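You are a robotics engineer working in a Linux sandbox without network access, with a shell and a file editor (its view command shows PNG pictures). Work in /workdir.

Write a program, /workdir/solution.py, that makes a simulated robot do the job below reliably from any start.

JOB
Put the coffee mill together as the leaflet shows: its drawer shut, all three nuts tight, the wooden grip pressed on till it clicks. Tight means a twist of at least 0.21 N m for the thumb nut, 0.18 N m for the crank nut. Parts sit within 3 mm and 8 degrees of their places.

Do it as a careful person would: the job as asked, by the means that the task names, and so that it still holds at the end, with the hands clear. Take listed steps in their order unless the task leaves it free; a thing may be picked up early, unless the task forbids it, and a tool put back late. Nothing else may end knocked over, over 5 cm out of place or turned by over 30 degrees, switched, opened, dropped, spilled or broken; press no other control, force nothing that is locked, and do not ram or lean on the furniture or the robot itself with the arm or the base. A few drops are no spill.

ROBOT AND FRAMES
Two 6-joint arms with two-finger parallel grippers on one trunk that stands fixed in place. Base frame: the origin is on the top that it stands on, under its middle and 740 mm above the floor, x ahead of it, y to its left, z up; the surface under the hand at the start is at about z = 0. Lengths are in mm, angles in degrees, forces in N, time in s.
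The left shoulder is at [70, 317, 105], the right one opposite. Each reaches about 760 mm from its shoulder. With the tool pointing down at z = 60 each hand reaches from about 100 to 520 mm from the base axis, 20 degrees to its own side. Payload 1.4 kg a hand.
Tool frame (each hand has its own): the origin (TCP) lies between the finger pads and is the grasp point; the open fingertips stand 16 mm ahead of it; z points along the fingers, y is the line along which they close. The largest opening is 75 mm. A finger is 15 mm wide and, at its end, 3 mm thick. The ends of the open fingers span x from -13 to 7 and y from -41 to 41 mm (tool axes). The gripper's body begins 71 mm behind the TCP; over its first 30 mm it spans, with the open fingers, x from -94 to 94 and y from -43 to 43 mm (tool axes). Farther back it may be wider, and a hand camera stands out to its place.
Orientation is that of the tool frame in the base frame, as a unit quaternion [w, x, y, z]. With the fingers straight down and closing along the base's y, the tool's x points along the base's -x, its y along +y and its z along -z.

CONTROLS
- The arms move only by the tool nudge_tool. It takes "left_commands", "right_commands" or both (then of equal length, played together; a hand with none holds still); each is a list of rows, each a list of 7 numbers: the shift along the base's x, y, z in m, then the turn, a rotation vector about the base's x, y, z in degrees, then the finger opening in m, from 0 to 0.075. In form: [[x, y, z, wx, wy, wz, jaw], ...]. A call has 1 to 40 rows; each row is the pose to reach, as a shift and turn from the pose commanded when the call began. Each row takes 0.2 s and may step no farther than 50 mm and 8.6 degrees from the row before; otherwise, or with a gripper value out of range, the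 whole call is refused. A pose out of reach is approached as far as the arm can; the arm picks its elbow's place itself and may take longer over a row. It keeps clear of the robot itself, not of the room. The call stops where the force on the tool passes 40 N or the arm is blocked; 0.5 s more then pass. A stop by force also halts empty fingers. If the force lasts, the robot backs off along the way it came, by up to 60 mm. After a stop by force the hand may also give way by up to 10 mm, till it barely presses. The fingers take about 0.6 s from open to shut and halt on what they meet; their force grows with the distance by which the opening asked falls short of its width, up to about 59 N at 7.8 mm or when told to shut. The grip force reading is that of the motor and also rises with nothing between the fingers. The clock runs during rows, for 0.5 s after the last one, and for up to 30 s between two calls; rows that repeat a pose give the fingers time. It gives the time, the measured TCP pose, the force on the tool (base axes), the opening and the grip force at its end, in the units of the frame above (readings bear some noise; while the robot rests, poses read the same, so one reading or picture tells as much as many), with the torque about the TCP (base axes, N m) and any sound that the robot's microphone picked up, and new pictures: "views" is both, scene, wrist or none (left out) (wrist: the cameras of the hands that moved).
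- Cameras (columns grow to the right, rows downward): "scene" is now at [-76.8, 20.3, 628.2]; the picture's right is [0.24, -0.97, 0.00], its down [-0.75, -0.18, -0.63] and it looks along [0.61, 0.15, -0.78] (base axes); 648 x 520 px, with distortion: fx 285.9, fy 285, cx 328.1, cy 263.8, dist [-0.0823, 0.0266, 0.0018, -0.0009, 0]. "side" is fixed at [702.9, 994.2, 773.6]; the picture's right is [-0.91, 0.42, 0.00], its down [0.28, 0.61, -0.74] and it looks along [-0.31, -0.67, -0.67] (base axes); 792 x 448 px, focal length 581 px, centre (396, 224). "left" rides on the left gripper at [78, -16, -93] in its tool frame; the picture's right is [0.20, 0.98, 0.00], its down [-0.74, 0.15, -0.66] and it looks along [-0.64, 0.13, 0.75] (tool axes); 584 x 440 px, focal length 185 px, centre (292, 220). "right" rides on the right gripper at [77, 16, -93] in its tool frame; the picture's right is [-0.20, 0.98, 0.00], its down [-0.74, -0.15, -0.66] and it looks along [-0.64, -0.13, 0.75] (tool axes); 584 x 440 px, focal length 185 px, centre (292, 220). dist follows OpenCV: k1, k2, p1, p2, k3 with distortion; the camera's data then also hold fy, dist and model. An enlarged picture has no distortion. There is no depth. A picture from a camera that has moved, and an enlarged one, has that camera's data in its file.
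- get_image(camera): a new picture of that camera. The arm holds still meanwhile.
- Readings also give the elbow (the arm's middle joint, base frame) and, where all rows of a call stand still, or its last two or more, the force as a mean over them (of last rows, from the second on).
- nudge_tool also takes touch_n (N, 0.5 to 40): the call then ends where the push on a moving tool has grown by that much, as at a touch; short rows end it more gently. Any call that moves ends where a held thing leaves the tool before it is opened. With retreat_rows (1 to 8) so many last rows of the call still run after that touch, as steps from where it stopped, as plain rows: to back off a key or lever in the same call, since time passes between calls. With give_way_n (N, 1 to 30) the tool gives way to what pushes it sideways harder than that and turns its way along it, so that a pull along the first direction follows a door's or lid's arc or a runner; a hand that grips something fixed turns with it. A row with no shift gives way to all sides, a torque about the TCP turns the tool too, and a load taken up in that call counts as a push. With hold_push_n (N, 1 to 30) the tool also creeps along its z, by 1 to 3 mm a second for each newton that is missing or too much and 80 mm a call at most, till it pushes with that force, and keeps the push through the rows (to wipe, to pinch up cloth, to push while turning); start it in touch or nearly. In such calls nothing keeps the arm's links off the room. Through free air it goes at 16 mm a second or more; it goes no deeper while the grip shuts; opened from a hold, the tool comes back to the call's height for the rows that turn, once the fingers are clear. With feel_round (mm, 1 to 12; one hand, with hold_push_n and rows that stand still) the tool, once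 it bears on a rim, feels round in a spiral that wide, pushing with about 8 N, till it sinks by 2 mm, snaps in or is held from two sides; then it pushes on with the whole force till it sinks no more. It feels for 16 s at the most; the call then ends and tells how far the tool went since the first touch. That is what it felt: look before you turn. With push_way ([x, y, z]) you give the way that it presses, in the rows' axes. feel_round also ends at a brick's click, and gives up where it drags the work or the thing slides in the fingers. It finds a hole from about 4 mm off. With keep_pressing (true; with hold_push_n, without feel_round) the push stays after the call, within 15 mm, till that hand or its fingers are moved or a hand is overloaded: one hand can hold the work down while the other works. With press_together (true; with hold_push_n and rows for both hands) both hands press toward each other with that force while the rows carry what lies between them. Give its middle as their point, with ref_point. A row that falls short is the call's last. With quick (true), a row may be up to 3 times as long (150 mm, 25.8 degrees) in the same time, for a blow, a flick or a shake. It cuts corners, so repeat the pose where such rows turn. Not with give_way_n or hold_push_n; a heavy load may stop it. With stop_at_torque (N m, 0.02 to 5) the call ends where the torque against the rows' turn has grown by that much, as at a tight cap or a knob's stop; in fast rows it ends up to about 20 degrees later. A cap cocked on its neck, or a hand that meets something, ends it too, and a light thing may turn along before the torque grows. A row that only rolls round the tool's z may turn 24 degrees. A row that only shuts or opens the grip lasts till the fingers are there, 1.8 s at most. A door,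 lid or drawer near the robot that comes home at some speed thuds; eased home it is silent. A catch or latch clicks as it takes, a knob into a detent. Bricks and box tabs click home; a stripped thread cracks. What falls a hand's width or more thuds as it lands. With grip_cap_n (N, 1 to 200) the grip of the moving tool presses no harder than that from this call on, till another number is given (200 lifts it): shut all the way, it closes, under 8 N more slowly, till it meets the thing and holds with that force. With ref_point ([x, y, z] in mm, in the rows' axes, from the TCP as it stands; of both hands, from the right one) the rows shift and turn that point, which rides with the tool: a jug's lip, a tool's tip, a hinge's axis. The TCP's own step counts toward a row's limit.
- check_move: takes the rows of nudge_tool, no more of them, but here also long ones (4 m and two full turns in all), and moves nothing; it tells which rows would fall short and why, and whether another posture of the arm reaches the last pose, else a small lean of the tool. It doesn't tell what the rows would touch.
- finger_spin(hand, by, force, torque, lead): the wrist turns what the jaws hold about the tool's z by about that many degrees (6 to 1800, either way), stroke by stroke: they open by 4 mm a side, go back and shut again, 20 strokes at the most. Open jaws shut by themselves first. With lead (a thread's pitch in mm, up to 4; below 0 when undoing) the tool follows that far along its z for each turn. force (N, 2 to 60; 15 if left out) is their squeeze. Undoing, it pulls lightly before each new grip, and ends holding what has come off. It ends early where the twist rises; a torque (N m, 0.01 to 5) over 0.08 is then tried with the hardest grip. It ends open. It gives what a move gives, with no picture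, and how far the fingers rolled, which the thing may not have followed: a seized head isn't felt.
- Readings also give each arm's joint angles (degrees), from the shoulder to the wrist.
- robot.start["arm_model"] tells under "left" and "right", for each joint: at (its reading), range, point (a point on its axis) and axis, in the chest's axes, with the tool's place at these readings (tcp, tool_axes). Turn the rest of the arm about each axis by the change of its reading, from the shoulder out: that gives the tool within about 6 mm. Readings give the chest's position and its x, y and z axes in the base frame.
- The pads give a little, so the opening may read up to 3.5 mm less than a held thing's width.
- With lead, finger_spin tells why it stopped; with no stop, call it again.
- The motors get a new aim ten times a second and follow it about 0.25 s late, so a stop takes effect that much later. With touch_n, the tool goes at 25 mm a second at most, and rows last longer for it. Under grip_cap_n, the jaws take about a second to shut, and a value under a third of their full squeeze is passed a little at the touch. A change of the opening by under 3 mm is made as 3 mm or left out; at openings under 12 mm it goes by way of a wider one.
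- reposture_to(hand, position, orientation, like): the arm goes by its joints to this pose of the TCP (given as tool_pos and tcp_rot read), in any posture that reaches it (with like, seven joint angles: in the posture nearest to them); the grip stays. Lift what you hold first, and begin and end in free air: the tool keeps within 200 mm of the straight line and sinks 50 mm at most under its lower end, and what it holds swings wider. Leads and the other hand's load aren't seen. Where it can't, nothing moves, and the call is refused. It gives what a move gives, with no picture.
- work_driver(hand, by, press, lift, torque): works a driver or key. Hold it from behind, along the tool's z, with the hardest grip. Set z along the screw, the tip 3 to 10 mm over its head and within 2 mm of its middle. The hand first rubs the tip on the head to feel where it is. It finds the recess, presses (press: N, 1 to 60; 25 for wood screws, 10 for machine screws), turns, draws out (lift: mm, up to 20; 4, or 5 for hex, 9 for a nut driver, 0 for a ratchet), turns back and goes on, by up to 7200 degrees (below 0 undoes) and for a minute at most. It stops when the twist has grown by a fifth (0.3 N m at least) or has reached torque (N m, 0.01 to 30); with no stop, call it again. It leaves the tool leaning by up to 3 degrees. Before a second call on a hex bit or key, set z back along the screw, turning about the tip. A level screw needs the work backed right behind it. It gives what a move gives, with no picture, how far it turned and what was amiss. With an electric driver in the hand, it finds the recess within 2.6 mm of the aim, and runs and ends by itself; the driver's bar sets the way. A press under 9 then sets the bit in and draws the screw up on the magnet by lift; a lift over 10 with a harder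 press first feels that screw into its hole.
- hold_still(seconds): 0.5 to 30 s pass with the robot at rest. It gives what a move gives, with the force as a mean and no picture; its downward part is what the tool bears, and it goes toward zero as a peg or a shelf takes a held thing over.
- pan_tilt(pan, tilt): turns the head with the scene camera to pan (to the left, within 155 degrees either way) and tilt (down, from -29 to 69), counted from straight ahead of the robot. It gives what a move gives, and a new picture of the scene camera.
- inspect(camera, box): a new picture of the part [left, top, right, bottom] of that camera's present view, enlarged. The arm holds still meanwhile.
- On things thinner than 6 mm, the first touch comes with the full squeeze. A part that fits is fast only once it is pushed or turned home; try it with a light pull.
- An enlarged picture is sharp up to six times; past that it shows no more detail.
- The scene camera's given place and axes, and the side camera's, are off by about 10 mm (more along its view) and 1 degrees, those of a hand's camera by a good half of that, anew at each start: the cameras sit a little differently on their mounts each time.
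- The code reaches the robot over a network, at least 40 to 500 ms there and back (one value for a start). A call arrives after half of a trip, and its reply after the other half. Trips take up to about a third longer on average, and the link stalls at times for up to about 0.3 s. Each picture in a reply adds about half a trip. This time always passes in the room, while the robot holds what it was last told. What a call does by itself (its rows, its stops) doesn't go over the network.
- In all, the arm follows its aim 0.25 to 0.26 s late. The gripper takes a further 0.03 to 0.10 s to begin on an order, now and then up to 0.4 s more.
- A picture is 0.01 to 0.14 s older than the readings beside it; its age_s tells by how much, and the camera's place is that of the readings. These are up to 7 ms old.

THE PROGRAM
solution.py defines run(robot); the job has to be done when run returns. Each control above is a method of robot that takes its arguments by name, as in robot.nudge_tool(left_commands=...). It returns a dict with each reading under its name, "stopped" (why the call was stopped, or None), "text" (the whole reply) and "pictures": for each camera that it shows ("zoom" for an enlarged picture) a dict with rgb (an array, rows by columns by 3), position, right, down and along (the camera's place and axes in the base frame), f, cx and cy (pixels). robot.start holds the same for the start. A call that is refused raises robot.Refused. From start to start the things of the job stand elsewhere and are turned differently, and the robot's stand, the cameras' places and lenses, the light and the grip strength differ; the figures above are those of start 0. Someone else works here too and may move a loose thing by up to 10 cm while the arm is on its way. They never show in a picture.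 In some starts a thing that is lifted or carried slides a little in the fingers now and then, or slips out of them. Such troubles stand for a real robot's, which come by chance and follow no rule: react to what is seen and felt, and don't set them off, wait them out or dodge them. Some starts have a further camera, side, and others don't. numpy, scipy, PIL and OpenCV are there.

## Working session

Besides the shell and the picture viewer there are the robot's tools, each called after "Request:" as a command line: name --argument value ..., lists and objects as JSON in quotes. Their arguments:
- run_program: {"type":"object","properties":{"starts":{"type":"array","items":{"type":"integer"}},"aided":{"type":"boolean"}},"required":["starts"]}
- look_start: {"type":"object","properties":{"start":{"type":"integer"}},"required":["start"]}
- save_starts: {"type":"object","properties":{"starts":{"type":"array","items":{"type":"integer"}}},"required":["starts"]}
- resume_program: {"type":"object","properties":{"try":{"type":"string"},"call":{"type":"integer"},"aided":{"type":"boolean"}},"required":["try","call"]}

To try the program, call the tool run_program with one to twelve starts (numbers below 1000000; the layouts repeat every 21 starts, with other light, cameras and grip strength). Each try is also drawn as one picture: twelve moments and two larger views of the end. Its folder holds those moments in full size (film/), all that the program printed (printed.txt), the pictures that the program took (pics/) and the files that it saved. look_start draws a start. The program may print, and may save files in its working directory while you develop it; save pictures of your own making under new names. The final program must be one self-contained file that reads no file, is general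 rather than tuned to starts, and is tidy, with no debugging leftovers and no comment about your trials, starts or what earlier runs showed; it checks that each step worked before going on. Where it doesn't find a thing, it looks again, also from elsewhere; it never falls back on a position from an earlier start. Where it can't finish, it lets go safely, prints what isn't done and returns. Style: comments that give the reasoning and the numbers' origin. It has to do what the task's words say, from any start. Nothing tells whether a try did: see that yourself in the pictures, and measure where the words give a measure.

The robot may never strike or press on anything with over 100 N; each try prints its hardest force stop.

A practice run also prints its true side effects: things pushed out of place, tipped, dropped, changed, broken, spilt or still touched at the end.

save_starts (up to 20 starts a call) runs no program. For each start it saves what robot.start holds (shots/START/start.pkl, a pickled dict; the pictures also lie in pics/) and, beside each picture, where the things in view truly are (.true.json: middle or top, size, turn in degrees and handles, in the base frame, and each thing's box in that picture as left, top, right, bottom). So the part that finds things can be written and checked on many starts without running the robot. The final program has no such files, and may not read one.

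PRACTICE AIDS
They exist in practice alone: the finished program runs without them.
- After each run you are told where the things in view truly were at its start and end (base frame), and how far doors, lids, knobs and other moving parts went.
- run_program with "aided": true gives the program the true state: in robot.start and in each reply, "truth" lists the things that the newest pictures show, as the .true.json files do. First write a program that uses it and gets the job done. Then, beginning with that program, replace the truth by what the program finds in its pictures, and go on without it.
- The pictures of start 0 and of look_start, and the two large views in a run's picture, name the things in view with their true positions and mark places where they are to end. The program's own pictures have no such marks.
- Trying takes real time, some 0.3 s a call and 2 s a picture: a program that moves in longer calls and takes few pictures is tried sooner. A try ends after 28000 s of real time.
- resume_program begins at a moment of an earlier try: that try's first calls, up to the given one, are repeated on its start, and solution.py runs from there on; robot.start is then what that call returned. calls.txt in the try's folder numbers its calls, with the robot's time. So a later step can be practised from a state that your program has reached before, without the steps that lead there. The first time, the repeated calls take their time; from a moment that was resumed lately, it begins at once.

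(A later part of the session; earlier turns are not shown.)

```bash
cd /workdir && cat src/i_survey.py src/x_dev.py lg; cat runs/033_start30/printed.txt | head -20; cat tmp/chk.py
```

```text
# --------------------------------------------------------------------------------------
# Finding the things.
# --------------------------------------------------------------------------------------

WANTED = (LEAFLET, CASE, BLOCK, DRAWER, HOPPER, CRANK, COVER, BURR, GRIND_RING, GRIP, THUMB_NUT, THUMB_NUT,
          CRANK_NUT, LOCK_RING, CONE, SLEEVE, WASHER)


def parked(side, azimuth):
    """Drawn back and up, over everything but the leaflet."""
    return pose(ARM_FOOT[side] * (1, 1, 0) + 190 * along(azimuth) + 270 * Z, tool_rot(azimuth, 45))


class Survey(Bench):
    def __init__(self, robot):
        super().__init__(robot)
        self.table = None           # the table's outline, as far as it has been seen
        self.refuted = []           # (kind, place) of finds that a closer look didn't bear out

    def missing(self):
        kinds = list(WANTED)
        for thing in self.things:
            if thing.kind in kinds:
                kinds.remove(thing.kind)
        return kinds

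    def surroundings(self):
        """The wall behind the leaflet, and a ceiling over whatever hasn't been found yet."""
        blocks = []
        missing = [kind for kind in self.missing() if kind is not LEAFLET]
        if missing:
            tallest = max(SPINDLE_IN_BLOCK + SPINDLE_LENGTH if kind is BLOCK else kind.height for kind in missing)
            blocks.append(placed_blocks([slab(-2000, 2000, -2000, 2000, 0, tallest)], np.eye(4)))
        if LEAFLET not in self.missing():
            T = self.the(LEAFLET).T
            edge = max(((self.table - T[:2, 3]) @ T[:2, 1]).max(), LEAFLET.blocks[0, 1] * 2)
            blocks.append(placed_blocks([slab(-2000, 2000, edge, edge + 500, 0, 2000)], T))
        return blocks

    def on_table(self, points):
        """How far inside the table's outline these points lie."""
        sides = np.roll(self.table, -1, 0) - self.table
        inward = np.c_[-sides[:, 1], sides[:, 0]] / np.linalg.norm(sides, axis=1, keepdims=True)
        return ((np.atleast_2d(points)[:, None, :2] - self.table) * inward).sum(2).min(1)

    def trace_table(self, colours):
        rim = colours.view.on_level(colours.table_hull, 0)[:, :2]
        rim = np.vstack([rim] + ([] if self.table is None else [self.table]))
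        self.table = cv2.convexHull(np.clip(rim, -2000, 2000).astype(np.float32))[:, 0].astype(float)

    def park(self, *arms, avoid=None):
        """Out of the scene camera's way, and clear of the balls to avoid: straight ahead, or as near to that as may be."""
        for arm in arms or self.arms.values():
            room, outward = self.room(arm), np.sign(ARM_FOOT[arm.side][1])

            def clearance(T):
                if avoid is None:
                    return min(room.at(T, 75), 35)
                return min(room.at(T, 75), 35, least_gap(self.arm_balls(arm.side, solve_arm(arm.side, T), 75), avoid) - 25)

            T = max((parked(arm.side, outward * azimuth) for azimuth in (5, 18, 32, -10, 48, 65, 85, 105)), key=clearance)
            if apart(T, arm.T)[0] > 15:
                self.travel(arm, T)

    @staticmethod
    def lay(thing, view, fit):
        """Take a thing's place from a fit. A camera's aim is good to 0.15 degrees on the head and
        0.6 on a hand, which tells the more the flatter it looks across the table."""
        thing.lying = on_the_table(view, thing.kind, fit.T, thing.lying)
        sight = thing.middle - view.camera[:3, 3]
        thing.doubt = 2 + math.radians(0.15 if view.name == "scene" else 0.6) * (sight @ sight) / abs(sight[2])

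    def identify(self, colours, blob, kinds, toppled=False):
        """Which of these kinds shows on this blob, by its colours and then by its edges. Gives the thing or None."""
        view, guesses = colours.view, []
        for kind in set(kinds):
            if colours.area(kind.paint, blob) > 0.2 * kind.paint_area:
                for stance in kind.stances[:None if toppled else 1]:
                    guesses += [(score, kind, T) for score, T in colours.guess(kind, stance, blob)[:3] if score > 0.25]
        guesses.sort(key=lambda guess: -guess[0])
        best, found = 1.15, None
        for score, kind, T in guesses[:6]:
            if score < guesses[0][0] - 0.25 or any(k is kind and norm(p - T[:3, 3]) < 12 for k, p in self.refuted):
                continue
            thing = Thing(kind, T, self)
            slide = 1.5 + kind.radius / 15
            prior = self.bearings.doubt(view, thing.placed, thing.middle) * 0.25 + spread((slide, slide, 0.3), (0.2, 0.2, 6))
            fit = locate(view, kind.mesh, T, prior, thing.middle, self.others_than(near=thing.middle),
                         (0, -6, 6) if kind.radius > 40 and T[2, 2] > 0.9 else (0,), 3)
            score, shown = colours.agreement(kind.mesh, fit.T)
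            self.note(kind, fit, score, shown)
            if fit.cover > 0.35 and score[0] > 0.4 and shown[0] > 0.35 and fit.cover + score[0] > best:
                # What is largely hidden is left for another camera.
                self.lay(thing, view, fit)
                best, found = fit.cover + score[0], thing if shown[0] > 0.65 else None
        return found

    def find_leaflet(self, colours):
        """It is too like the wall to be told by its colour, so its foot is looked for."""
        view, best, found = colours.view, 1.2, None
        bare = colours.like("table")
        for T in colours.straight_feet(420):
            fit = locate(view, LEAFLET.mesh, T, spread((12, 5, 8), (0.6, 0.6, 2), T), tries=3)
            # The fit may catch on the printed frame, so it only tells the place along the foot's line.
            T = shifted(T, T[:3, 0] * (T[:3, 0] @ (on_the_table(view, LEAFLET, fit.T, T) - T)[:3, 3]))
            # A strip of table lies before its foot; behind the board none shows.
            front, face = (view.project(apply(T, [(x, y, z) for x in range(-200, 201, 10) for y, z in rows]))
                           for rows in ([(-20, 0)], [(10, 17), (35, 60), (70, 120), (130, 225)]))
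            free = view.sample(front, 1 - colours.covered) * view.inside(front)
            score = (view.sample(front, bare) * free).sum() / (free.sum() + 3) - 3 * view.sample(face, bare).mean()
            self.note(LEAFLET, fit, [score], [free.mean()])
            if fit.cover > 0.45 and fit.cover + score > best:
                best, found = fit.cover + score, Thing(LEAFLET, T, self)
        if found:
            self.things.append(found)
            self.cover(colours, found)

    def note(self, *a):
        pass

    def adopt(self, thing):
        self.things.append(thing)
        if thing.kind is CASE:
            self.bearings.forget_case(thing.lying, 20, 3)
        if thing.kind is BLOCK and not any(other.kind is SPINDLE for other in self.things):
            self.things.append(Thing(SPINDLE, shifted(thing.T, SPINDLE_IN_BLOCK * Z), self))

    def search(self, name, kinds=WANTED, toppled=False):
        """Look for the missing ones of these kinds with a camera. Gives the wide picture's colours."""
        wide = self.colours(self.look(name))
        if name == "scene":
            self.trace_table(wide)
        if LEAFLET in kinds and LEAFLET in self.missing():
            self.find_leaflet(wide)
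        tried = []
        while True:
            wanted = [kind for kind in self.missing() if kind in kinds and kind is not LEAFLET]
            blobs = [(blob, wide.view.on_level(blob.mean(0), 0)) for blob in wide.blobs()] if wanted else []
            blobs = [(blob, p) for blob, p in blobs if all(norm(p - before) > 12 for before in tried)
                     and min(norm(p - foot) for foot in ARM_FOOT.values()) < 900 and norm(p - wide.view.camera[:3, 3]) < wide.view.f * 4.5
                     and any(wide.area(kind.paint, blob) > 0.1 * kind.paint_area for kind in wanted)]
            if not blobs or len(tried) > 40:
                return wide
            blob, p = blobs[0]
            tried.append(p)
            close = self.colours(self.look(name, wide.view.on_level(blob, 10), 25))
            for blob in close.blobs():
                # What touches the picture's edge gets a picture of its own.
                mine = close.view.inside(blob, 3).all() or norm(close.view.on_level(blob.mean(0), 0) - p) < 40
                while mine and len(blob) > 30:
                    thing = self.identify(close, blob, [kind for kind in wanted if kind in self.missing()], toppled)
                    if not thing:
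                        break
                    self.adopt(thing)
                    self.cover(wide, thing)
                    self.cover(close, thing)
                    blob = blob[close.covered[blob[:, 1], blob[:, 0]] == 0]

    def viewpoints(self, arm, target, distances):
        """Tool poses from which the hand camera sees a point above its fingers, nearest first."""
        room, eye = self.room(arm), self.bearings.mount(arm.side)[:3, 3]
        bearing = heading(target - ARM_FOOT[arm.side])
        for distance in distances:
            found = []
            for swing, down, skew in itertools.product((0, -35, 35, -70, 70), (30, 42, 54, 66, 78), (0, -25, 25)):
                R = tool_rot(bearing + swing + skew, 80 - down)
                T = pose(target - distance * rz(bearing + swing) @ ry(down)[:, 0] - R @ eye, R)
                if slack(arm.side, T) > 5 and room.at(T, 75) > 22:
                    ray = np.linspace(apply(T, eye), target, 40)[:-3]
                    if gaps_to(room.solids, np.c_[ray, np.zeros(len(ray))]).min() > 5:
                        found.append(T)
            if found:
                yield found

    def calibrate(self, arm, count=5):
        """Sight the case from postures as unlike each other as may be."""
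        target = apply(self.the(CASE).T, (0, 0, 92))
        rings = self.viewpoints(arm, target, (210, 270, 340, 420, 510, 610, 720))
        poses = [T for ring_ in itertools.islice(rings, 2) for T in ring_]
        joints = np.array([solve_arm(arm.side, T) for T in poses]).reshape(-1, 6) * (1, 1, 1, 1, 1, 0.6)
        done, unlike = 0, -np.abs(joints - np.median(joints, 0)).sum(1) if poses else []
        for attempt in range(min(len(poses), count + 4)):
            k = int(np.argmax(unlike))
            distances = np.linalg.norm(joints - joints[k], axis=1)
            unlike = np.minimum(unlike, distances) if attempt else distances
            try:
                self.travel(arm, poses[k])
            except Trouble:
                continue
            done += self.sight_case(arm.side) is not None
            if done == count:
                break
        if done < 2:
            raise Trouble(f"the {arm.side} hand's camera can't make out the case")

    def go_and_see(self, target, distances):
        """Bring a hand camera to where it sees a point, steeply and from near by. Gives that arm, or None."""
        options = [(norm(T[:3, 3] - target) + 200 * abs(T[2, 2] + 0.9), arm, T) for arm in self.arms.values()
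                   if not arm.held for T in next(self.viewpoints(arm, target, distances), [])]
        for _, arm, T in sorted(options, key=lambda option: option[0])[:3]:
            try:
                self.travel(arm, T)
                return arm
            except Trouble:
                continue
        return None

    def find_all(self, toppled=False):
        """Search till nothing is missing: with the scene camera, then with the hands behind whatever hid the table from it."""
        ticks = np.arange(-900, 900, 25.0)
        cells = np.array([(x, y, 8) for x in ticks for y in ticks])
        reach = np.min([np.linalg.norm(cells - foot, axis=1) for foot in ARM_FOOT.values()], 0)
        cells = cells[(reach < 800) & (reach > 90) & (self.on_table(cells) > 10)]
        cells = cells[gaps_to(self.room(self.arms["left"]).solids, np.c_[cells, np.full(len(cells), 8)]).min(1) > 0]
        # The parts were laid out around the case, so the cells near it are the likeliest.
        unseen = np.exp(-np.linalg.norm(cells - self.the(CASE).middle, axis=1) / 250)

        def sweep(name):
            wide = self.search(name, toppled=toppled)
            at = wide.view.project(cells)
            near = wide.view.inside(at) & (wide.view.local(cells)[:, 2] > 20) & (np.linalg.norm(wide.view.local(cells), axis=1) < wide.view.f * 4)
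            # A blob that wasn't recognised stays worth another look.
            unseen[near] *= 1 - 0.9 * wide.view.sample(at[near], wide.like("table") * (1 - wide.covered))

        sweep("scene")
        for _ in range(16):
            if not self.missing():
                break
            nearness = np.exp(-(np.linalg.norm(cells[:, None] - cells, axis=2) / 50) ** 2).astype(np.float32)
            k = int(np.argmax(unseen * (nearness @ unseen)))
            unseen *= 1 - 0.6 * nearness[k]
            arm = self.go_and_see(cells[k], (260, 340, 430, 530))
            if arm:
                sweep(arm.side)
                if self.missing():
                    self.park(arm)
                    sweep("scene")
        if self.missing():
            raise Trouble("not found: " + ", ".join(kind.name for kind in self.missing()))
        # What was only glimpsed from afar gets a closer look.
        for thing in self.things:
            if thing.doubt > 9 and thing.seat is None and thing.kind is not CASE:
                arm = self.go_and_see(thing.middle, (220, 280, 340))
                seen = arm and self.sight_loose(thing, arm.side)
                if seen:
                    self.lay(thing, *seen)
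                thing.doubt = min(thing.doubt, 9)

    def forget(self, thing):
        """The spindle is found by its block, so the two are forgotten together."""
        pair = (BLOCK, SPINDLE) if thing.kind in (BLOCK, SPINDLE) and self.the(SPINDLE).in_block else ()
        self.things = [other for other in self.things if other is not thing and other.kind not in pair]

    def find_case(self, name):
        """Sight the case, which may have been nudged or even moved."""
        for shift, turn, least in ((0.3, 0.2, 0.45), (4, 3, 0.5), (35, 10, 0.55)):
            before = self.bearings.P.copy()
            self.bearings.loosen_case(shift, turn)
            if self.sight_case(name, least):
                return True
            self.bearings.P = before
        return False

    def check_things(self):
        """Someone else works here too: see that no bare table shows where a thing was, and find what has gone."""
        view = self.look("scene")
        bare = Colours(view, self.table_tints["scene"]).like("table")
        for thing in [thing for thing in self.things if thing.loose or thing.kind in (CASE, BLOCK)]:
            points, paints, shown = patches(view, thing.kind.mesh, thing.T, self.others_than(thing, near=thing.middle), 80)
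            at = view.project(apply(thing.T, points[shown & (paints != "mirror")]))
            at = at[view.sample(at, view.blind) == 0]
            if len(at) < 12 or view.sample(at, bare).mean() < (0.1 if thing.kind is CASE else 0.25 if thing.kind.radius > 25 else 0.5):
                continue
            if thing.kind is CASE:
                self.find_case("scene")
                continue
            seen = thing.loose and self.sight_loose(thing, "scene")
            if seen:
                self.lay(thing, *seen)
            else:
                self.forget(thing)
        if self.missing():
            self.search("scene", toppled=True)
        if self.missing():
            self.park()
            self.find_all(toppled=True)

    def survey(self):
        for arm in self.arms.values():
            arm.line(shifted(arm.T, 20 * Z))
            arm.follow([arm.true_q, solve_arm(arm.side, parked(arm.side, arm.q[0]))], rest=1)
            for jaw in (45, 75):
                arm.grip(jaw)
                self.sight_fingers(arm)
        self.search("scene", (LEAFLET, CASE))
        if LEAFLET in self.missing():
            raise Trouble("the leaflet isn't in sight")
        self.park()
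        self.search("scene", (CASE, BLOCK))
        if CASE in self.missing():
            raise Trouble("the case isn't in sight")
        self.sight_case("scene")
        for arm in sorted(self.arms.values(), key=lambda arm: norm(ARM_FOOT[arm.side] - self.the(CASE).middle)):
            self.calibrate(arm)
            self.park(arm)
        # The scene camera's place is better known now, so what it saw is looked at anew.
        self.sight_case("scene")
        leaflet = self.the(LEAFLET)
        self.things, self.table = [self.the(CASE)], None
        self.search("scene", (LEAFLET,))
        if LEAFLET in self.missing():
            self.things.append(leaflet)
        self.find_all()


# ---- development only ----
import pickle, os, traceback
np.set_printoptions(precision=1,suppress=True,linewidth=220)
_LOG=open('log.txt','a')
_CALLS=open('replies.txt','a')
def log(*a):
    print(*a,file=_LOG,flush=True)
def truth_things(t):
    t=t['things'] if isinstance(t,dict) else t
    out={}
    for x in t: out[x['name']+('2' if x['name'] in out else '')]=x
    return out
TRUTH={}; _T0=time.time()
class Spy:
    def __init__(s,robot):
        s._r=robot; s.start=robot.start; s.Refused=robot.Refused; s.n=0; s.calls=0; s.clock=0; s.truth=robot.start.get('truth'); s.last=robot.start
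        if s.truth: TRUTH.update(truth_things(s.truth))
    def __getattr__(s,name):
        f=getattr(s._r,name)
        def call(**k):
            r=f(**k); s.calls+=1; s.clock=r.get('clock',s.clock)
            if 'left_tool_pos' in r: s.last=r
            if r.get('truth'): s.truth=r['truth']; TRUTH.update(truth_things(s.truth))
            extra=[l for l in r['text'].split('\n') if not l.startswith(('left_','right_','chest','clock','head pan','truth'))] if name not in('inspect','get_image') else []
            side='left' if 'left_commands' in k else 'right' if 'right_commands' in k else None
            print('#%d %.1f [%.0f] %s'%(s.calls,s.clock,time.time()-_T0,name),[len(v) if isinstance(v,list) else v for v in k.values()],[l[:400] for l in extra],
                  side and (side,r[side+'_tool_pos'],r[side+'_force'],r[side+'_finger_gap'],r[side+'_grasp_force']),file=_CALLS,flush=True)
            if r.get('stopped') or any(w in r['text'] for w in ('sound','heard','click','thud','crack','reach')): log('   !! #%d %.0fs %s'%(s.calls,s.clock,name),r.get('stopped'),[e[:200] for e in extra])
            return r
        return call
_look=Rig.look
def _look2(self,name,points=None,around=0.0):
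    v=_look(self,name,points,around); s=self.robot; v.n=s.n
    d=dict(f=v.f,cx=v.centre[0]+.5,cy=v.centre[1]+.5,camera=v.camera,name=name,given=v.given,x=self.bearings.x.copy(),P=self.bearings.P.astype(np.float32),mounts=self.bearings.mounts,truth=s.truth,call=s.calls,
           q={k:a.q for k,a in self.arms.items()},gap={k:a.gap for k,a in self.arms.items()},T={k:a.T for k,a in self.arms.items()},
           things=[(t.kind.name,t.T) for t in getattr(self,'things',[])],
           png=cv2.imencode('.jpg',v.rgb[...,::-1],[cv2.IMWRITE_JPEG_QUALITY,97])[1])
    pickle.dump(d,open('v%03d.pkl'%s.n,'wb')); s.n+=1
    return v
Rig.look=_look2
NAMES={'mill case':(CASE,(0,8)),'grounds drawer':(DRAWER,(0,-33.5)),'outer burr':(BURR,(0,0)),'steel spindle':(SPINDLE,(0,0)),'thrust washer':(WASHER,(0,0)),'cone burr':(CONE,(0,0)),'spindle sleeve':(SLEEVE,(0,0)),'red hopper':(HOPPER,(0,0)),'hopper cover':(COVER,(0,0)),'notched grind ring':(GRIND_RING,(0,0)),'lock ring':(LOCK_RING,(0,0)),'crank arm':(CRANK,(-34.5,0)),'thumb nut':(THUMB_NUT,(0,0)),'thumb nut2':(THUMB_NUT,(0,0)),'crank nut':(CRANK_NUT,(0,0)),'wooden crank grip':(GRIP,(0,0))}
def true_pose(n,t=None):
    t=t or TRUTH[n]; k,off=NAMES[n]
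    return flat(*t['centre'][:2],t['yaw'],t['foot_top_z'][0])@pose((*off,0))
def truth_of(b,thing):
    """the true pose of a thing in the true case's frame, from the newest picture"""
    c=[(norm(vec(*x['centre'])-thing.middle),x) for x in b.robot.truth or [] if x['name'] in NAMES and NAMES[x['name']][0] is thing.kind]
    if not c or 'mill case' not in TRUTH: return ''
    x=min(c,key=lambda c:c[0])[1]; T=inv(true_pose('mill case'))@true_pose(x['name'],x)
    return 'TRUE %s yaw %.0f tilt %s'%(T[:3,3],yaw_of(T),x['tilt'])
def _d(x):
    if isinstance(x,Thing): return x.kind.name
    if isinstance(x,Kind): return x.name
    if isinstance(x,Arm): return x.side
    if isinstance(x,Way): return 'way(%s lean %.0f w%.0f score %.0f extra %s blk %s)'%(x.side,math.degrees(math.acos(np.clip(-x.grasp.tool[2,2],-1,1))),x.grasp.width,x.score,x.extra if np.isscalar(x.extra) else '',[t.kind.name for t in x.blockers])
    if isinstance(x,Fit): return 'fit(%.2f n%d s%.1f %s)'%(x.cover,x.count,x.strain,x.step)
    if isinstance(x,tuple): return ' '.join(map(_d,x)).strip()
    if isinstance(x,(str,bool,type(None))): return str(x)
    if isinstance(x,(int,float)): return '%.1f'%x
    return ''
def _at(b): return '#%d %.0fs'%(b.robot.calls,b.robot.clock)
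def _after(cls,name):
    f=getattr(cls,name)
    def w(self,*a,**k):
        r=f(self,*a,**k); t=next((x for x in a if isinstance(x,Thing)),None) or next((x.held for x in a if isinstance(x,Arm)),None)
        log('      %s v%d #%d'%(name,self.robot.n-1,self.robot.calls),_d(a),'=>',_d(r),truth_of(self,t) if t and name in('sight_seated','sight_tilt') else ''); return r
    setattr(cls,name,w)
def _before(cls,name):
    f=getattr(cls,name)
    def w(self,*a,**k):
        log('  >',name,_at(self),'cpu %.0f'%time.process_time(),_d(a)); return f(self,*a,**k)
    setattr(cls,name,w)
for _n in ('sight_case','sight_fingers','sight_loose','sight_seated','sight_held','sight_tilt'): _after(Bench,_n)
for _n in ('take_thing','put_down','rake','slide_case','clear','put_away','find_all','forget','reach_crank','screw','swing_crank','feel_in'): _before(Mill,_n)
_adopt=Survey.adopt
def _adopt2(self,t):
    _adopt(self,t); log('      FOUND',t.kind.name,t.middle,'%.0f'%yaw_of(t.T),'v%d'%(self.robot.n-1))
Survey.adopt=_adopt2
_sink=Hands.sink
def _sink2(self,arm,T,*a,**k):
    C=inv(self.bearings.case()); H=arm.hold if arm.held else np.eye(4); p0=(C@arm.T@H)[:3,3]; r=_sink(self,arm,T,*a,**k)
    log('        sink #%d'%self.robot.calls,r,p0,'->',(C@arm.T@H)[:3,3],'short %.1f'%(arm.T[2,3]-T[2,3]),'F',self.robot.last[arm.side+'_force']); return r
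Hands.sink=_sink2
def _stroked(self,nut,arm,helper,k):
    if self.robot.truth and k%3==2: self.robot.get_image(camera='scene')
    log('        stroke',k,_at(self),'twist %.2f gap %.1f'%(arm.twist,arm.gap),'lag',(arm.aimed-arm.T)[:3,3],'%.1f'%rotvec(arm.aim@inv(arm.read))[2],'z %.1f'%nut.seat[2,3],helper and (helper.aimed-helper.T)[:3,3] if helper else '',truth_of(self,nut) if k%3==2 else '')
Mill.stroked=_stroked
def _troubled(self,t): log('  TROUBLE',_at(self),t,[f.name for f in traceback.extract_tb(t.__traceback__)][1:])
Mill.troubled=_troubled
def _shared():
    g=globals(); out={n:v for n,v in g.items() if isinstance(v,(Kind,type)) and n[0]!='_'}
    for k,gs in GRASPS.items(): out.update({'%s/%d'%(k.name,i):x for i,x in enumerate(gs+SHIFTS.get(k,[]))})
    return out
def dump(b,tag):
    b.take(b.robot.hold_still(seconds=0.5)); ids={id(v):n for n,v in _shared().items()}; ids[id(b.robot)]='robot'
    class P(pickle.Pickler):
        def persistent_id(s,o): return ids.get(id(o))
    lenses=b.lenses; b.lenses={n:{k:(v if k!='rgb' else np.broadcast_to(np.uint8(0),v.shape[:2]+(0,))) for k,v in l.items()} for n,l in lenses.items()}
    P(open('state_%s.pkl'%tag,'wb')).dump((b,TRUTH,b.robot.calls,b.robot.n)); b.lenses=lenses
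def load_state(f,robot):
    sh=_shared(); sh['robot']=robot
    class U(pickle.Unpickler):
        def persistent_load(s,n): return sh[n]
    b,t,robot.calls,robot.n=U(open(f,'rb')).load(); TRUTH.update(t); return b
def report(b):
    if not b.robot.truth: return
    b.robot.get_image(camera='scene')
    for t in b.things:
        if t.seat is not None: log('END',t.kind.name,truth_of(b,t))
def drive(b,first=0,last=99):
    steps=b.steps()
    try:
        for k,step in list(enumerate(steps))[first:last]:
            log('STEP',k,step[0],_at(b),'cpu %.0f'%time.process_time(),'real %.0f'%(time.time()-_T0)); b.insist(*step[1:]); dump(b,k+1); log('   state',k+1,'call',b.robot.calls)
        log('ALL DONE',_at(b))
    except Trouble as e: log('FAILED',_at(b),e); print('FAILED',e)
    except Exception: log('CRASH',_at(b),traceback.format_exc()); print('CRASH'); return
    b.stand_clear(); report(b); log('FINISHED',_at(b),'cpu %.0f'%time.process_time(),'real %.0f'%(time.time()-_T0))
def run(robot):
    drive(Mill(Spy(robot)))
#!/usr/bin/env python3
import sys,re
L=open('/workdir/runs/%s/log.txt'%sys.argv[1]).read().split('\n')
a=sys.argv[2] if len(sys.argv)>2 else 'STEP 0'; b=sys.argv[3] if len(sys.argv)>3 else 'zzzz'
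on=False
for l in L:
    if a in l: on=True
    elif on and b in l: break
    if not on or re.search(r'sight_case.*fit|sight_fingers.*fit|sight_loose.*scene => fit|^   state',l): continue
    if 'sink' in l and 'True' in l and '-s' not in sys.argv: continue
    m=re.search(r'stroke (\d+).*twist (\S+)',l)
    if m and int(m[1])%9 and float(m[2])<0.17: continue
    print(re.sub(r' +',' ',l)[:170])
right hand would fall short: row 12, 13, 14, 15, 16, 17, 18, 19, 20, 21, 22, 23, 24, 25, 26, 27, 28, 29, 30 (row 12: the arm would meet the robot's body; short by 37.0 mm and 6.0 degrees; no clear posture reaches the last pose from here; it does with the tool turned by [-6.0, 14.0, -1.0] degrees about the base axes)
right hand would fall short: row 30 (row 30: the arm would meet the robot's body; short by 4.0 mm and 0.0 degrees; no clear posture reaches the last pose from here; it does with the tool turned by [14.0, 4.0, 3.0] degrees about the base axes)
every row is in reach
right hand would fall short: row 26, 27, 28, 29, 30 (row 26: the arm would meet the robot's body; short by 4.0 mm and 0.0 degrees; no clear posture reaches the last pose from here)
from tmp.fake import *
import re,collections
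out,mounts=pickle.load(open('runs/033_start30/check.pkl','rb'))
D=[] # what, reason, boundary pose, other q, last free poses
for what,Ts,oq,r in out:
    m=re.search(r'\(row (\d+): ([^;]*); short by ([\d.]+) mm and ([\d.]+)',r)
    if not m: D.append((what,'free',Ts[-1],oq)); continue
    k=int(m[1])-1
    if k<13: D.append((what,'early',Ts[k],oq)); continue
    d=apart(Ts[k-1],Ts[k])[0]; D.append((what,m[2][19:],between(Ts[k],Ts[k-1],min(float(m[3])/d,1)),oq))
cam=mounts['right'][:3,3]
def parts(T):
    q=solve_arm('right',T); links,_=link_balls('right',q); h=hand_balls(40,cam); h[:,:3]=apply(T,h[:,:3]); n=2*len(FINGER_BALLS)
    return dict(upper=links[:5],fore=links[5:10],wrist=links[10:],fing=h[:n],rack=h[n:n+25],motor=h[n+25:n+29],cam=h[n+29:])
if __name__=='__main__':
  print(collections.Counter((d[0],d[1]) for d in D))
  for what in ('own','pole','other'):
   for reason in set(d[1] for d in D if d[0]==what and d[1] not in('free','early')):
    print(what,reason)
    for d in [d for d in D if d[:2]==(what,reason)][:14]:
        P=parts(d[2]); c={'other':ARM_FOOT['left'],'own':ARM_FOOT['right'],'pole':vec(0,0,0)}[what]
        s=' '.join('%s r%.0f z%.0f'%(k,(np.linalg.norm(P[k][:,:2]-c[:2],axis=1)-P[k][:,3]).min(),P[k][(np.linalg.norm(P[k][:,:2]-c[:2],axis=1)-P[k][:,3]).argmin(),2]) for k in ('fing','rack','motor','cam','wrist'))
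        print('   ',(d[2][:3,3]-c*(1,1,0)).round(),s)
```

```bash
cd /workdir && ./lg 032_start28 "STEP 0" | grep -v FOUND | cut -c1-200 | head -150
```

```text
STEP 0 find the parts #0 0s cpu 1 real 0
 > find_all #43 75s cpu 7 
 sight_loose v39 #68 drawer left => fit(0.76 n311 s1.8 [ 2.3 1.7 1. 0.3 -0.4 0.2]) 
STEP 1 make way for the drawer #69 116s cpu 17 real 142
STEP 2 put the drawer in #71 119s cpu 17 real 145
 > take_thing #72 119s cpu 18 drawer way(left lean 45 w3 score 8 extra blk [])
 sight_loose v42 #74 drawer left => fit(0.55 n265 s0.6 [-1.4 -2.1 -0.6 -0. 0.1 -0.6]) 
 sight_held v43 #78 left => fit(0.62 n440 s1.4 [-0.1 0.1 1.4 0.1 0. -1.3]) 
 > put_down #78 129s cpu 18 left way(left lean 45 w3 score 6 extra blk [])
 sight_held v44 #80 left => fit(0.60 n440 s0.4 [-0. 0.1 -0.2 -0.2 0.9 0.3]) 
 sink #82 False [-265. -311.3 7.3] -> [-266. -310.7 3.7] short 3.7 F [0.4, 0.7, 0.8]
 > take_thing #84 140s cpu 19 drawer way(left lean 35 w55 score 15 extra blk [])
 sight_loose v45 #86 drawer left => fit(0.64 n440 s2.6 [-3.7 0.4 0.3 0.5 0.2 0.2]) 
 sight_held v46 #92 left => fit(0.59 n389 s2.3 [-0.6 0.1 1.3 0.7 0.4 0.5]) 
 sight_held v47 #94 left => fit(0.69 n389 s2.0 [-0.1 -0.5 -0.1 -0. 0.1 -0.5]) 
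STEP 3 shut the drawer #104 182s cpu 20 real 211
 sight_seated v51 #108 drawer left 2.0 4.0 0.7 1.5 0.3 1.5 => fit(0.64 n332 s0.6 [-1.2 0.5 0.3 -0.1 0.1 -0. ]) TRUE [ 1.9 -105.3 14. ] yaw 1 tilt 0
 sight_seated v53 #117 drawer left 2.0 4.0 0.7 1.5 0.3 1.5 => fit(0.73 n295 s1.2 [-0.3 0.2 0.7 -0.9 -0.7 0.4]) TRUE [ 1.2 -56.3 14. ] yaw 1 tilt 0
STEP 4 bring the case within reach #118 205s cpu 21 real 235
 > clear #119 205s cpu 23 way(left lean 30 w60 score 15 extra blk ['wooden grip'])
 > take_thing #119 205s cpu 24 wooden grip way(right lean 87 w38 score 12 extra blk [])
 sight_loose v55 #122 wooden grip right => fit(0.74 n566 s1.6 [-2.1 1.3 -0.8 -0.1 0.1 -0. ]) 
 sight_held v56 #128 right => fit(0.74 n482 s1.8 [ 0.2 -0.2 0.4 2.6 -0.5 -0.9]) 
 > put_down #128 226s cpu 24 right way(right lean 87 w38 score 12 extra blk [])
 sight_held v57 #130 right => fit(0.73 n481 s0.3 [ 0. -0. -0.1 0.5 -0.6 -0.1]) 
 > slide_case #134 236s cpu 25 way(left lean 30 w60 score 15 extra blk [])
 !! #142 252s nudge_tool stopped in row 3 (left hand): the held thing left the tool; the commanded pose is now the measured one ["left joints allow a turn about the tool'
 TROUBLE #145 257s stopped in row 3 (left hand): the held thing left the tool; the commanded pose is now the measured one ['place_case', 'w', 'slide_case', 'play']
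 > slide_case #148 259s cpu 27 way(left lean 30 w60 score 15 extra blk [])
 !! #156 275s nudge_tool stopped in row 3 (left hand): the held thing left the tool; the commanded pose is now the measured one ["left joints allow a turn about the tool'
 TROUBLE #159 280s stopped in row 3 (left hand): the held thing left the tool; the commanded pose is now the measured one ['place_case', 'w', 'slide_case', 'play']
 > slide_case #162 282s cpu 30 way(left lean 30 w60 score 15 extra blk [])
 !! #169 296s nudge_tool stopped in row 3 (left hand): the held thing left the tool; the commanded pose is now the measured one ["left joints allow a turn about the tool'
 TROUBLE #172 301s stopped in row 3 (left hand): the held thing left the tool; the commanded pose is now the measured one ['place_case', 'w', 'slide_case', 'play']
 > clear #175 303s cpu 34 way(left lean 30 w60 score 15 extra blk ['thrust washer', 'outer burr'])
 > take_thing #175 303s cpu 35 thrust washer way(left lean 15 w19 score 20 extra blk [])
 sight_loose v64 #177 thrust washer left => fit(0.81 n390 s0.7 [ 0.1 0.4 -0.1 -0. -0.1 2.7]) 
 sight_held v65 #182 left => fit(0.78 n324 s0.6 [ 0.1 0.3 0.3 -0.1 -0.8 0. ]) 
 > put_down #182 320s cpu 35 left way(left lean 15 w19 score 20 extra blk [])
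 sight_held v66 #184 left => fit(0.76 n325 s0.2 [ 0. 0. -0. -0.1 -0. 0.1]) 
 > clear #189 333s cpu 35 way(left lean 30 w60 score 15 extra blk ['outer burr'])
 > take_thing #189 333s cpu 36 outer burr way(left lean 15 w35 score 19 extra blk [])
 sight_loose v67 #191 outer burr left => fit(0.58 n347 s0.8 [ 0.2 0.3 -0.4 -0. 0.1 -1.5]) 
 sight_held v68 #196 left => fit(0.53 n307 s1.1 [ 0.2 0.4 -0. -0.5 -0.2 -0.7]) 
 > put_down #196 346s cpu 36 left way(left lean 15 w35 score 20 extra blk [])
 sight_held v69 #198 left => fit(0.51 n518 s1.2 [ 0.1 -0.2 0.6 -1.8 1.6 0.4]) 
 > slide_case #202 359s cpu 37 way(left lean 30 w60 score 15 extra blk [])
 !! #211 377s nudge_tool stopped in row 3 (left hand): the held thing left the tool; the commanded pose is now the measured one ["left joints allow a turn about the tool'
 TROUBLE #214 382s stopped in row 3 (left hand): the held thing left the tool; the commanded pose is now the measured one ['place_case', 'w', 'slide_case', 'play']
 > slide_case #218 384s cpu 40 way(right lean 42 w41 score 16 extra blk [])
STEP 5 put the outer burr on #236 421s cpu 42 real 436
 > take_thing #237 421s cpu 42 outer burr way(left lean 15 w35 score 20 extra blk [])
 sight_loose v76 #240 outer burr left => fit(0.58 n604 s0.8 [ 0.2 0.5 -0.2 0.1 0.1 0.8]) 
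 sight_held v77 #246 left => fit(0.53 n311 s1.3 [-0.2 0.2 0.7 0.5 0.2 1.5]) 
 sight_held v78 #248 left => fit(0.55 n309 s0.5 [-0. -0. 0.2 -0.2 0.1 0.6]) 
 > feel_in #249 446s cpu 43 left
 sight_seated v80 #261 outer burr left 1.0 1.0 2.0 1.0 1.0 2.0 => fit(0.62 n480 s0.8 [ 0.2 -0.6 -0.2 0. 0.1 -1.2]) TRUE [-0.7 0.5 81. ] yaw -3 tilt 0
STEP 6 put the spindle on #262 466s cpu 44 real 472
 > take_thing #263 466s cpu 44 spindle way(left lean 25 w6 score 19 extra blk [])
 sight_loose v82 #265 spindle left => fit(0.74 n549 s0.9 [ 0.5 -1.3 0.4 -0. 0. 3.9]) 
 TROUBLE #267 476s the fingers met something ['fit', 'put_on', 'fetch', 'w', 'take_thing', 'come_in']
 > take_thing #270 478s cpu 45 spindle way(left lean 25 w6 score 19 extra blk [])
 sight_loose v84 #272 spindle left => fit(0.68 n587 s1.0 [ 0.9 -0.4 -0. -0. 0. -4.3]) 
 sight_held v85 #277 left => fit(0.59 n236 s1.1 [ 0.4 0.2 0.9 0.8 0.6 -0.2]) 
 sight_held v86 #279 left => fit(0.63 n413 s0.2 [ 0. 0. -0.1 0.1 -0.2 0.2]) 
 sight_held v89 #282 left => fit(0.61 n414 s0.4 [-0. 0. -0.1 0. 0.1 0.3]) 
 sight_tilt v89 #282 left => fit(0.79 n233 s0.7 [-0.1 1.2 -0. -0.1 -0.2 0.1]) TRUE [ -1.1 1.4 114. ] yaw -1 tilt 0
 > feel_in #282 495s cpu 46 left
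 sight_seated v90 #293 spindle left 1.0 1.0 2.0 1.0 1.0 2.0 => fit(0.74 n476 s1.9 [ 0.6 0.5 -3.4 0.3 0.4 0.5]) TRUE [-0.2 -0.4 65. ] yaw -1 tilt 0
STEP 7 put the thrust washer on #294 516s cpu 46 real 515
 > take_thing #295 516s cpu 46 thrust washer way(left lean 35 w19 score 20 extra blk [])
 sight_loose v92 #297 thrust washer left => fit(0.74 n353 s1.1 [ 0. 0.6 0.4 0.2 -0.1 1.9]) 
 sight_held v93 #303 left => fit(0.50 n255 s1.4 [-0.4 0.4 0.2 2.1 -1.2 0.3]) 
 sight_held v94 #305 left => fit(0.54 n292 s0.6 [-0.1 -0.1 -0.4 -0.5 -1.4 0. ]) 
 > feel_in #306 539s cpu 47 left
 sink #316 False [ 1.2 0.6 185.4] -> [ 1.7 0.8 142.9] short 2.9 F [1.1, 0.4, 0.9]
 sight_seated v96 #319 thrust washer left 1.0 1.0 2.0 1.0 1.0 2.0 => fit(0.69 n173 s1.0 [-0.5 1. -0.2 0.4 0. -0.3]) TRUE [-0.2 -0.4 85. ] yaw 73 tilt 0
STEP 8 put the cone burr on #320 563s cpu 47 real 556
 > take_thing #321 563s cpu 48 cone burr way(left lean 35 w24 score 18 extra blk [])
 sight_loose v98 #323 cone burr left => fit(0.68 n451 s1.1 [-2.3 -1.4 0.7 -0. -0.1 1.8]) 
 sight_held v99 #328 left => fit(0.53 n223 s1.2 [ 0.1 -0. 0.5 -0.8 3.2 -0. ]) 
 sight_held v100 #330 left => fit(0.61 n226 s1.2 [ 0.1 0.2 -0.4 -1.2 -3.1 -0.1]) 
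 > feel_in #331 584s cpu 49 left
 sink #337 False [ -0.9 -1.3 199. ] -> [ -1.2 -0.9 191.2] short 1.2 F [1.5, -0.9, 0.5]
 sight_seated v102 #348 cone burr left 1.0 1.0 2.0 1.0 1.0 2.0 => fit(0.81 n332 s0.8 [-0.4 -0.6 0.2 -0.1 -0.3 -0.6]) TRUE [ 0.2 0.9 93. ] yaw -11 tilt 0
STEP 9 put the sleeve on #349 616s cpu 49 real 603
 > take_thing #350 616s cpu 49 sleeve way(left lean 35 w18 score 20 extra blk [])
 sight_loose v104 #352 sleeve left => fit(0.78 n468 s1.7 [-0.6 -0.6 0.8 -0.2 0. 0.6]) 
 sight_held v105 #356 left => fit(0.65 n323 s1.5 [ 0.4 -0. -0. -0.1 -0. 0.3]) 
 sight_held v106 #358 left => fit(0.57 n318 s1.3 [ 0. 0. 0.4 1.2 3.2 -0.4]) 
 > feel_in #359 632s cpu 50 left
 sight_seated v108 #369 sleeve left 1.0 1.0 2.0 1.0 1.0 2.0 => fit(0.92 n455 s1.2 [-0.3 1.2 0.4 0. -0.2 0.8]) TRUE [ -0.7 0.5 115. ] yaw 73 tilt 0
STEP 10 put the hopper on #370 654s cpu 50 real 637
 > take_thing #371 654s cpu 51 hopper way(left lean 45 w57 score 16 extra blk [])
 sight_loose v110 #373 hopper left => fit(0.79 n470 s0.7 [-0.4 1.2 0.4 -0. -0.1 0.1]) 
 sight_held v111 #377 left => fit(0.71 n423 s0.9 [ 0.4 0.2 0.6 -0.3 -0.1 -0.5]) 
 sight_held v112 #379 left => fit(0.74 n474 s2.0 [ 0.3 -0. -0.4 0.1 -0.5 0.9]) 
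 sight_case v113 #380 left 0.5 => None 
 > feel_in #381 674s cpu 52 left
 sink #390 False [ 1.4 -1. 101.9] -> [ 0.9 1.5 90.6] short 1.5 F [-0.6, 0.3, 2.0]
 sight_seated v115 #393 hopper left 1.0 1.0 2.0 1.0 1.0 2.0 => fit(0.78 n369 s1.3 [ 1.5 0.3 -0.2 0.1 -0.1 0.2]) TRUE [ 0.2 0.9 89. ] yaw 0 tilt 0
STEP 11 tighten the first thumb nut #394 698s cpu 52 real 679
 > take_thing #395 698s cpu 52 thumb nut way(left lean 41 w29 score 20 extra blk [])
 sight_loose v117 #397 thumb nut left => fit(0.67 n299 s3.2 [-3.8 -0.8 2.7 -0.4 -0.3 -4.2]) 
 sight_held v118 #401 left => fit(0.61 n259 s1.1 [0.4 0.4 1. 0.2 0.2 0.1]) 
 sight_held v119 #403 left => fit(0.61 n257 s0.2 [-0.1 -0. 0. 0. 0.1 -0.1]) 
 > feel_in #404 718s cpu 53 left
 sink #408 False [-60.5 -0.1 112.2] -> [-59.7 0.1 108.2] short 2.2 F [-6.5, 1.8, 1.6]
 sink #412 False [-59.2 1. 112. ] -> [-58. 1.9 109.7] short 3.6 F [-0.1, 1.4, 8.2]
 > screw #420 743s cpu 53 thumb nut way(left lean 41 w29 score 28 extra 70 blk []) None
 stroke 0 #421 746s twist 0.10 gap 28.7 lag [ 0.5 -0.3 0.6] -0.1 z 102.1 
 stroke 9 #433 786s twist 0.10 gap 28.9 lag [0. 0.2 0.2] -0.5 z 99.9 
 stroke 18 #445 827s twist 0.08 gap 28.1 lag [-0.2 -0.1 -0.8] -0.3 z 97.7 
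 stroke 27 #457 867s twist 0.03 gap 28.5 lag [-0.2 -0.3 -0.8] -0.6 z 95.5 
 stroke 31 #462 885s twist 0.46 gap 28.5 lag [ 0.4 -0.7 -0.8] -2.0 z 94.6 
 !! #465 895s nudge_tool stopped in row 15 (left hand): the held thing left the tool; the commanded pose is now the measured one ["left joints allow a turn about the tool
 TROUBLE #468 901s stopped in row 15 (left hand): the held thing left the tool; the commanded pose is now the measured one ['fasten_thumb_nut', 'fasten', 'w', 'screw', 'p
 > screw #473 908s cpu 54 thumb nut way(left lean 41 w29 score 28 extra 70 blk []) None
 !! #474 912s nudge_tool stopped in row 11 (left hand): the held thing left the tool; the commanded pose is now the measured one ["left joints allow a turn about the tool
 TROUBLE #477 917s stopped in row 11 (left hand): the held thing left the tool; the commanded pose is now the measured one ['fasten_thumb_nut', 'fasten', 'w', 'screw', 'p
 > screw #483 926s cpu 55 thumb nut way(left lean 41 w29 score 28 extra 70 blk []) None
 !! #484 929s nudge_tool stopped in row 11 (left hand): the held thing left the tool; the commanded pose is now the measured one ["left joints allow a turn about the tool
 TROUBLE #487 935s stopped in row 11 (left hand): the held thing left the tool; the commanded pose is now the measured one ['fasten_thumb_nut', 'fasten', 'w', 'screw', 'p
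 > screw #492 942s cpu 55 thumb nut way(left lean 41 w29 score 28 extra 70 blk []) None
 !! #493 946s nudge_tool stopped in row 11 (left hand): the held thing left the tool; the commanded pose is now the measured one ["left joints allow a turn about the tool
 TROUBLE #496 952s stopped in row 11 (left hand): the held thing left the tool; the commanded pose is now the measured one ['fasten_thumb_nut', 'fasten', 'w', 'screw', 'p
 > screw #501 959s cpu 55 thumb nut way(left lean 41 w29 score 28 extra 70 blk []) None
 !! #502 963s nudge_tool stopped in row 11 (left hand): the held thing left the tool; the commanded pose is now the measured one ["left joints allow a turn about the tool
 TROUBLE #505 968s stopped in row 11 (left hand): the held thing left the tool; the commanded pose is now the measured one ['fasten_thumb_nut', 'fasten', 'w', 'screw', 'p
 > screw #510 975s cpu 56 thumb nut way(left lean 41 w29 score 28 extra 70 blk []) None
 !! #511 979s nudge_tool stopped in row 11 (left hand): the held thing left the tool; the commanded pose is now the measured one ["left joints allow a turn about the tool
 TROUBLE #514 985s stopped in row 11 (left hand): the held thing left the tool; the commanded pose is now the measured one ['fasten_thumb_nut', 'fasten', 'w', 'screw', 'p
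FAILED #514 985s stopped in row 11 (left hand): the held thing left the tool; the commanded pose is now the measured one
END hopper TRUE [ 0.1 0.9 89. ] yaw -0 tilt 0
END spindle TRUE [-0.4 -0.4 65. ] yaw -0 tilt 0
END cone burr TRUE [-0.4 -0.4 93. ] yaw -9 tilt 0
END thrust washer TRUE [-0.4 -0.4 85. ] yaw 75 tilt 0
END outer burr TRUE [-0.4 -0.4 81. ] yaw -2 tilt 0
END sleeve TRUE [ -0.4 -0.4 115. ] yaw 73 tilt 0
END thumb nut TRUE [-59.4 -0.3 95. ] yaw 70 tilt 0
END drawer TRUE [ -0.6 -56.3 14. ] yaw -0 tilt 0
FINISHED #520 992s cpu 56 real 1046
```

```bash
cd /workdir && grep -E "^#(13[5-9]|14[0-5]|46[0-9]|47[0-7]) " runs/032_start28/replies.txt | cut -c1-700
```

```text
#135 239.3 [276] nudge_tool [13] ["right joints allow a turn about the tool's z of: [140.0, -140.0]"] ('right', [247.2, -263.0, 276.1], [0.2, 0.3, 1.9], 51.7, 0.0)
#136 242.2 [278] nudge_tool [10] ["left joints allow a turn about the tool's z of: [100.0, -150.0]"] ('left', [363.8, 148.3, 129.6], [0.3, 0.0, 1.5], 74.7, 0.1)
#137 242.2 [279] inspect ['left', 4] [] None
#138 245.2 [281] nudge_tool [7] ["left joints allow a turn about the tool's z of: [100.0, -150.0]"] ('left', [360.5, 147.4, 91.6], [-4.5, 1.1, 0.7], 74.7, 0.1)
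#139 246.5 [282] nudge_tool [2] ["left joints allow a turn about the tool's z of: [100.0, -150.0]"] ('left', [360.7, 147.7, 91.8], [-1.1, 0.9, -0.4], 74.7, 0.1)
#140 248.5 [284] nudge_tool [2] ["left joints allow a turn about the tool's z of: [100.0, -150.0]"] ('left', [361.1, 148.0, 93.1], [-4.7, -1.4, 1.4], 59.9, 52.1)
#141 250.1 [287] nudge_tool [3] ["left joints allow a turn about the tool's z of: [100.0, -140.0]"] ('left', [361.3, 147.0, 93.5], [-3.0, 3.7, 4.6], 59.1, 48.0)
#142 252.2 [289] nudge_tool [3] ["left joints allow a turn about the tool's z of: [110.0, -140.0]", 'stopped in row 3 (left hand): the held thing left the tool; the commanded pose is now the measured one'] ('left', [363.1, 133.8, 99.7], [-3.4, -3.7, 0.2], 6.8, 54.1)
#143 253.5 [290] nudge_tool [2] ["left joints allow a turn about the tool's z of: [110.0, -140.0]"] ('left', [363.2, 133.8, 99.7], [-4.8, -2.9, 0.5], 6.8, 54.3)
#144 255.2 [292] nudge_tool [2] ["left joints allow a turn about the tool's z of: [110.0, -140.0]"] ('left', [366.4, 138.6, 99.4], [-0.2, -1.1, 1.4], 75.0, 0.1)
#145 257.1 [294] nudge_tool [5] ["left joints allow a turn about the tool's z of: [110.0, -140.0]"] ('left', [367.4, 139.2, 132.7], [0.0, -0.3, -1.6], 75.0, 0.1)
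#460 875.5 [927] get_image ['scene'] [] None
#461 880.5 [936] nudge_tool [15, True] ["left joints allow a turn about the tool's z of: [10.0, -220.0]"] ('left', [400.1, 236.3, 115.8], [-1.6, -1.2, -2.1], 28.9, 42.5)
#462 884.8 [943] nudge_tool [15, True] ["left joints allow a turn about the tool's z of: [10.0, -220.0]"] ('left', [399.8, 236.3, 115.7], [-3.7, -1.9, -2.3], 28.5, 45.0)
#463 889.5 [950] nudge_tool [15, True] ["left joints allow a turn about the tool's z of: [10.0, -220.0]"] ('left', [400.7, 244.1, 114.9], [-1.8, 6.2, 5.7], 26.0, 29.3)
#464 889.5 [952] get_image ['scene'] [] None
#465 895.4 [960] nudge_tool [15, True] ["left joints allow a turn about the tool's z of: [10.0, -230.0]", 'stopped in row 15 (left hand): the held thing left the tool; the commanded pose is now the measured one'] ('left', [402.2, 249.4, 112.3], [-1.5, 0.8, 0.4], 20.1, 0.0)
#466 896.7 [961] nudge_tool [2] ["left joints allow a turn about the tool's z of: [10.0, -230.0]"] ('left', [401.9, 249.0, 112.3], [3.1, 1.5, 1.0], 39.1, 0.0)
#467 899.0 [963] nudge_tool [7] ["left joints allow a turn about the tool's z of: [60.0, -180.0]"] ('left', [395.6, 232.6, 109.9], [3.6, 0.7, 1.5], 39.1, 0.1)
#468 900.9 [964] nudge_tool [5] ["left joints allow a turn about the tool's z of: [60.0, -180.0]"] ('left', [396.3, 232.2, 133.9], [-0.9, 0.7, -1.4], 39.1, 0.1)
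#469 902.0 [964] nudge_tool [1] ["left joints allow a turn about the tool's z of: [60.0, -180.0]"] ('left', [396.4, 232.2, 134.0], [-0.7, -1.2, -1.6], 39.1, 0.1)
#470 903.2 [965] nudge_tool [1] ["right joints allow a turn about the tool's z of: [140.0, -130.0]"] ('right', [251.5, -260.2, 273.3], [0.2, 0.3, 0.2], 57.2, 0.1)
#471 903.2 [966] inspect ['scene', 4] [] None
#472 906.0 [969] nudge_tool [5] ["left joints allow a turn about the tool's z of: [60.0, -180.0]"] ('left', [394.9, 234.0, 132.2], [-0.1, 0.6, 0.7], 45.0, 0.1)
#473 907.9 [970] nudge_tool [5] ["left joints allow a turn about the tool's z of: [60.0, -180.0]"] ('left', [395.9, 234.7, 110.5], [-0.4, 0.4, 1.2], 45.0, 0.0)
#474 911.6 [976] nudge_tool [11, True] ["left joints allow a turn about the tool's z of: [10.0, -220.0]", 'stopped in row 11 (left hand): the held thing left the tool; the commanded pose is now the measured one'] ('left', [402.1, 250.4, 110.3], [-0.7, -0.1, 0.2], 23.6, 0.2)
#475 913.2 [977] nudge_tool [2] ["left joints allow a turn about the tool's z of: [10.0, -220.0]"] ('left', [401.6, 250.0, 110.7], [-2.7, 0.7, -1.2], 38.6, 0.1)
#476 915.5 [978] nudge_tool [7] ["left joints allow a turn about the tool's z of: [60.0, -180.0]"] ('left', [395.9, 232.4, 110.2], [5.8, 2.2, 2.3], 38.6, 0.0)
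#477 917.3 [979] nudge_tool [5] ["left joints allow a turn about the tool's z of: [60.0, -180.0]"] ('left', [396.8, 232.0, 133.1], [-0.4, 0.9, -2.2], 38.6, 0.0)
```

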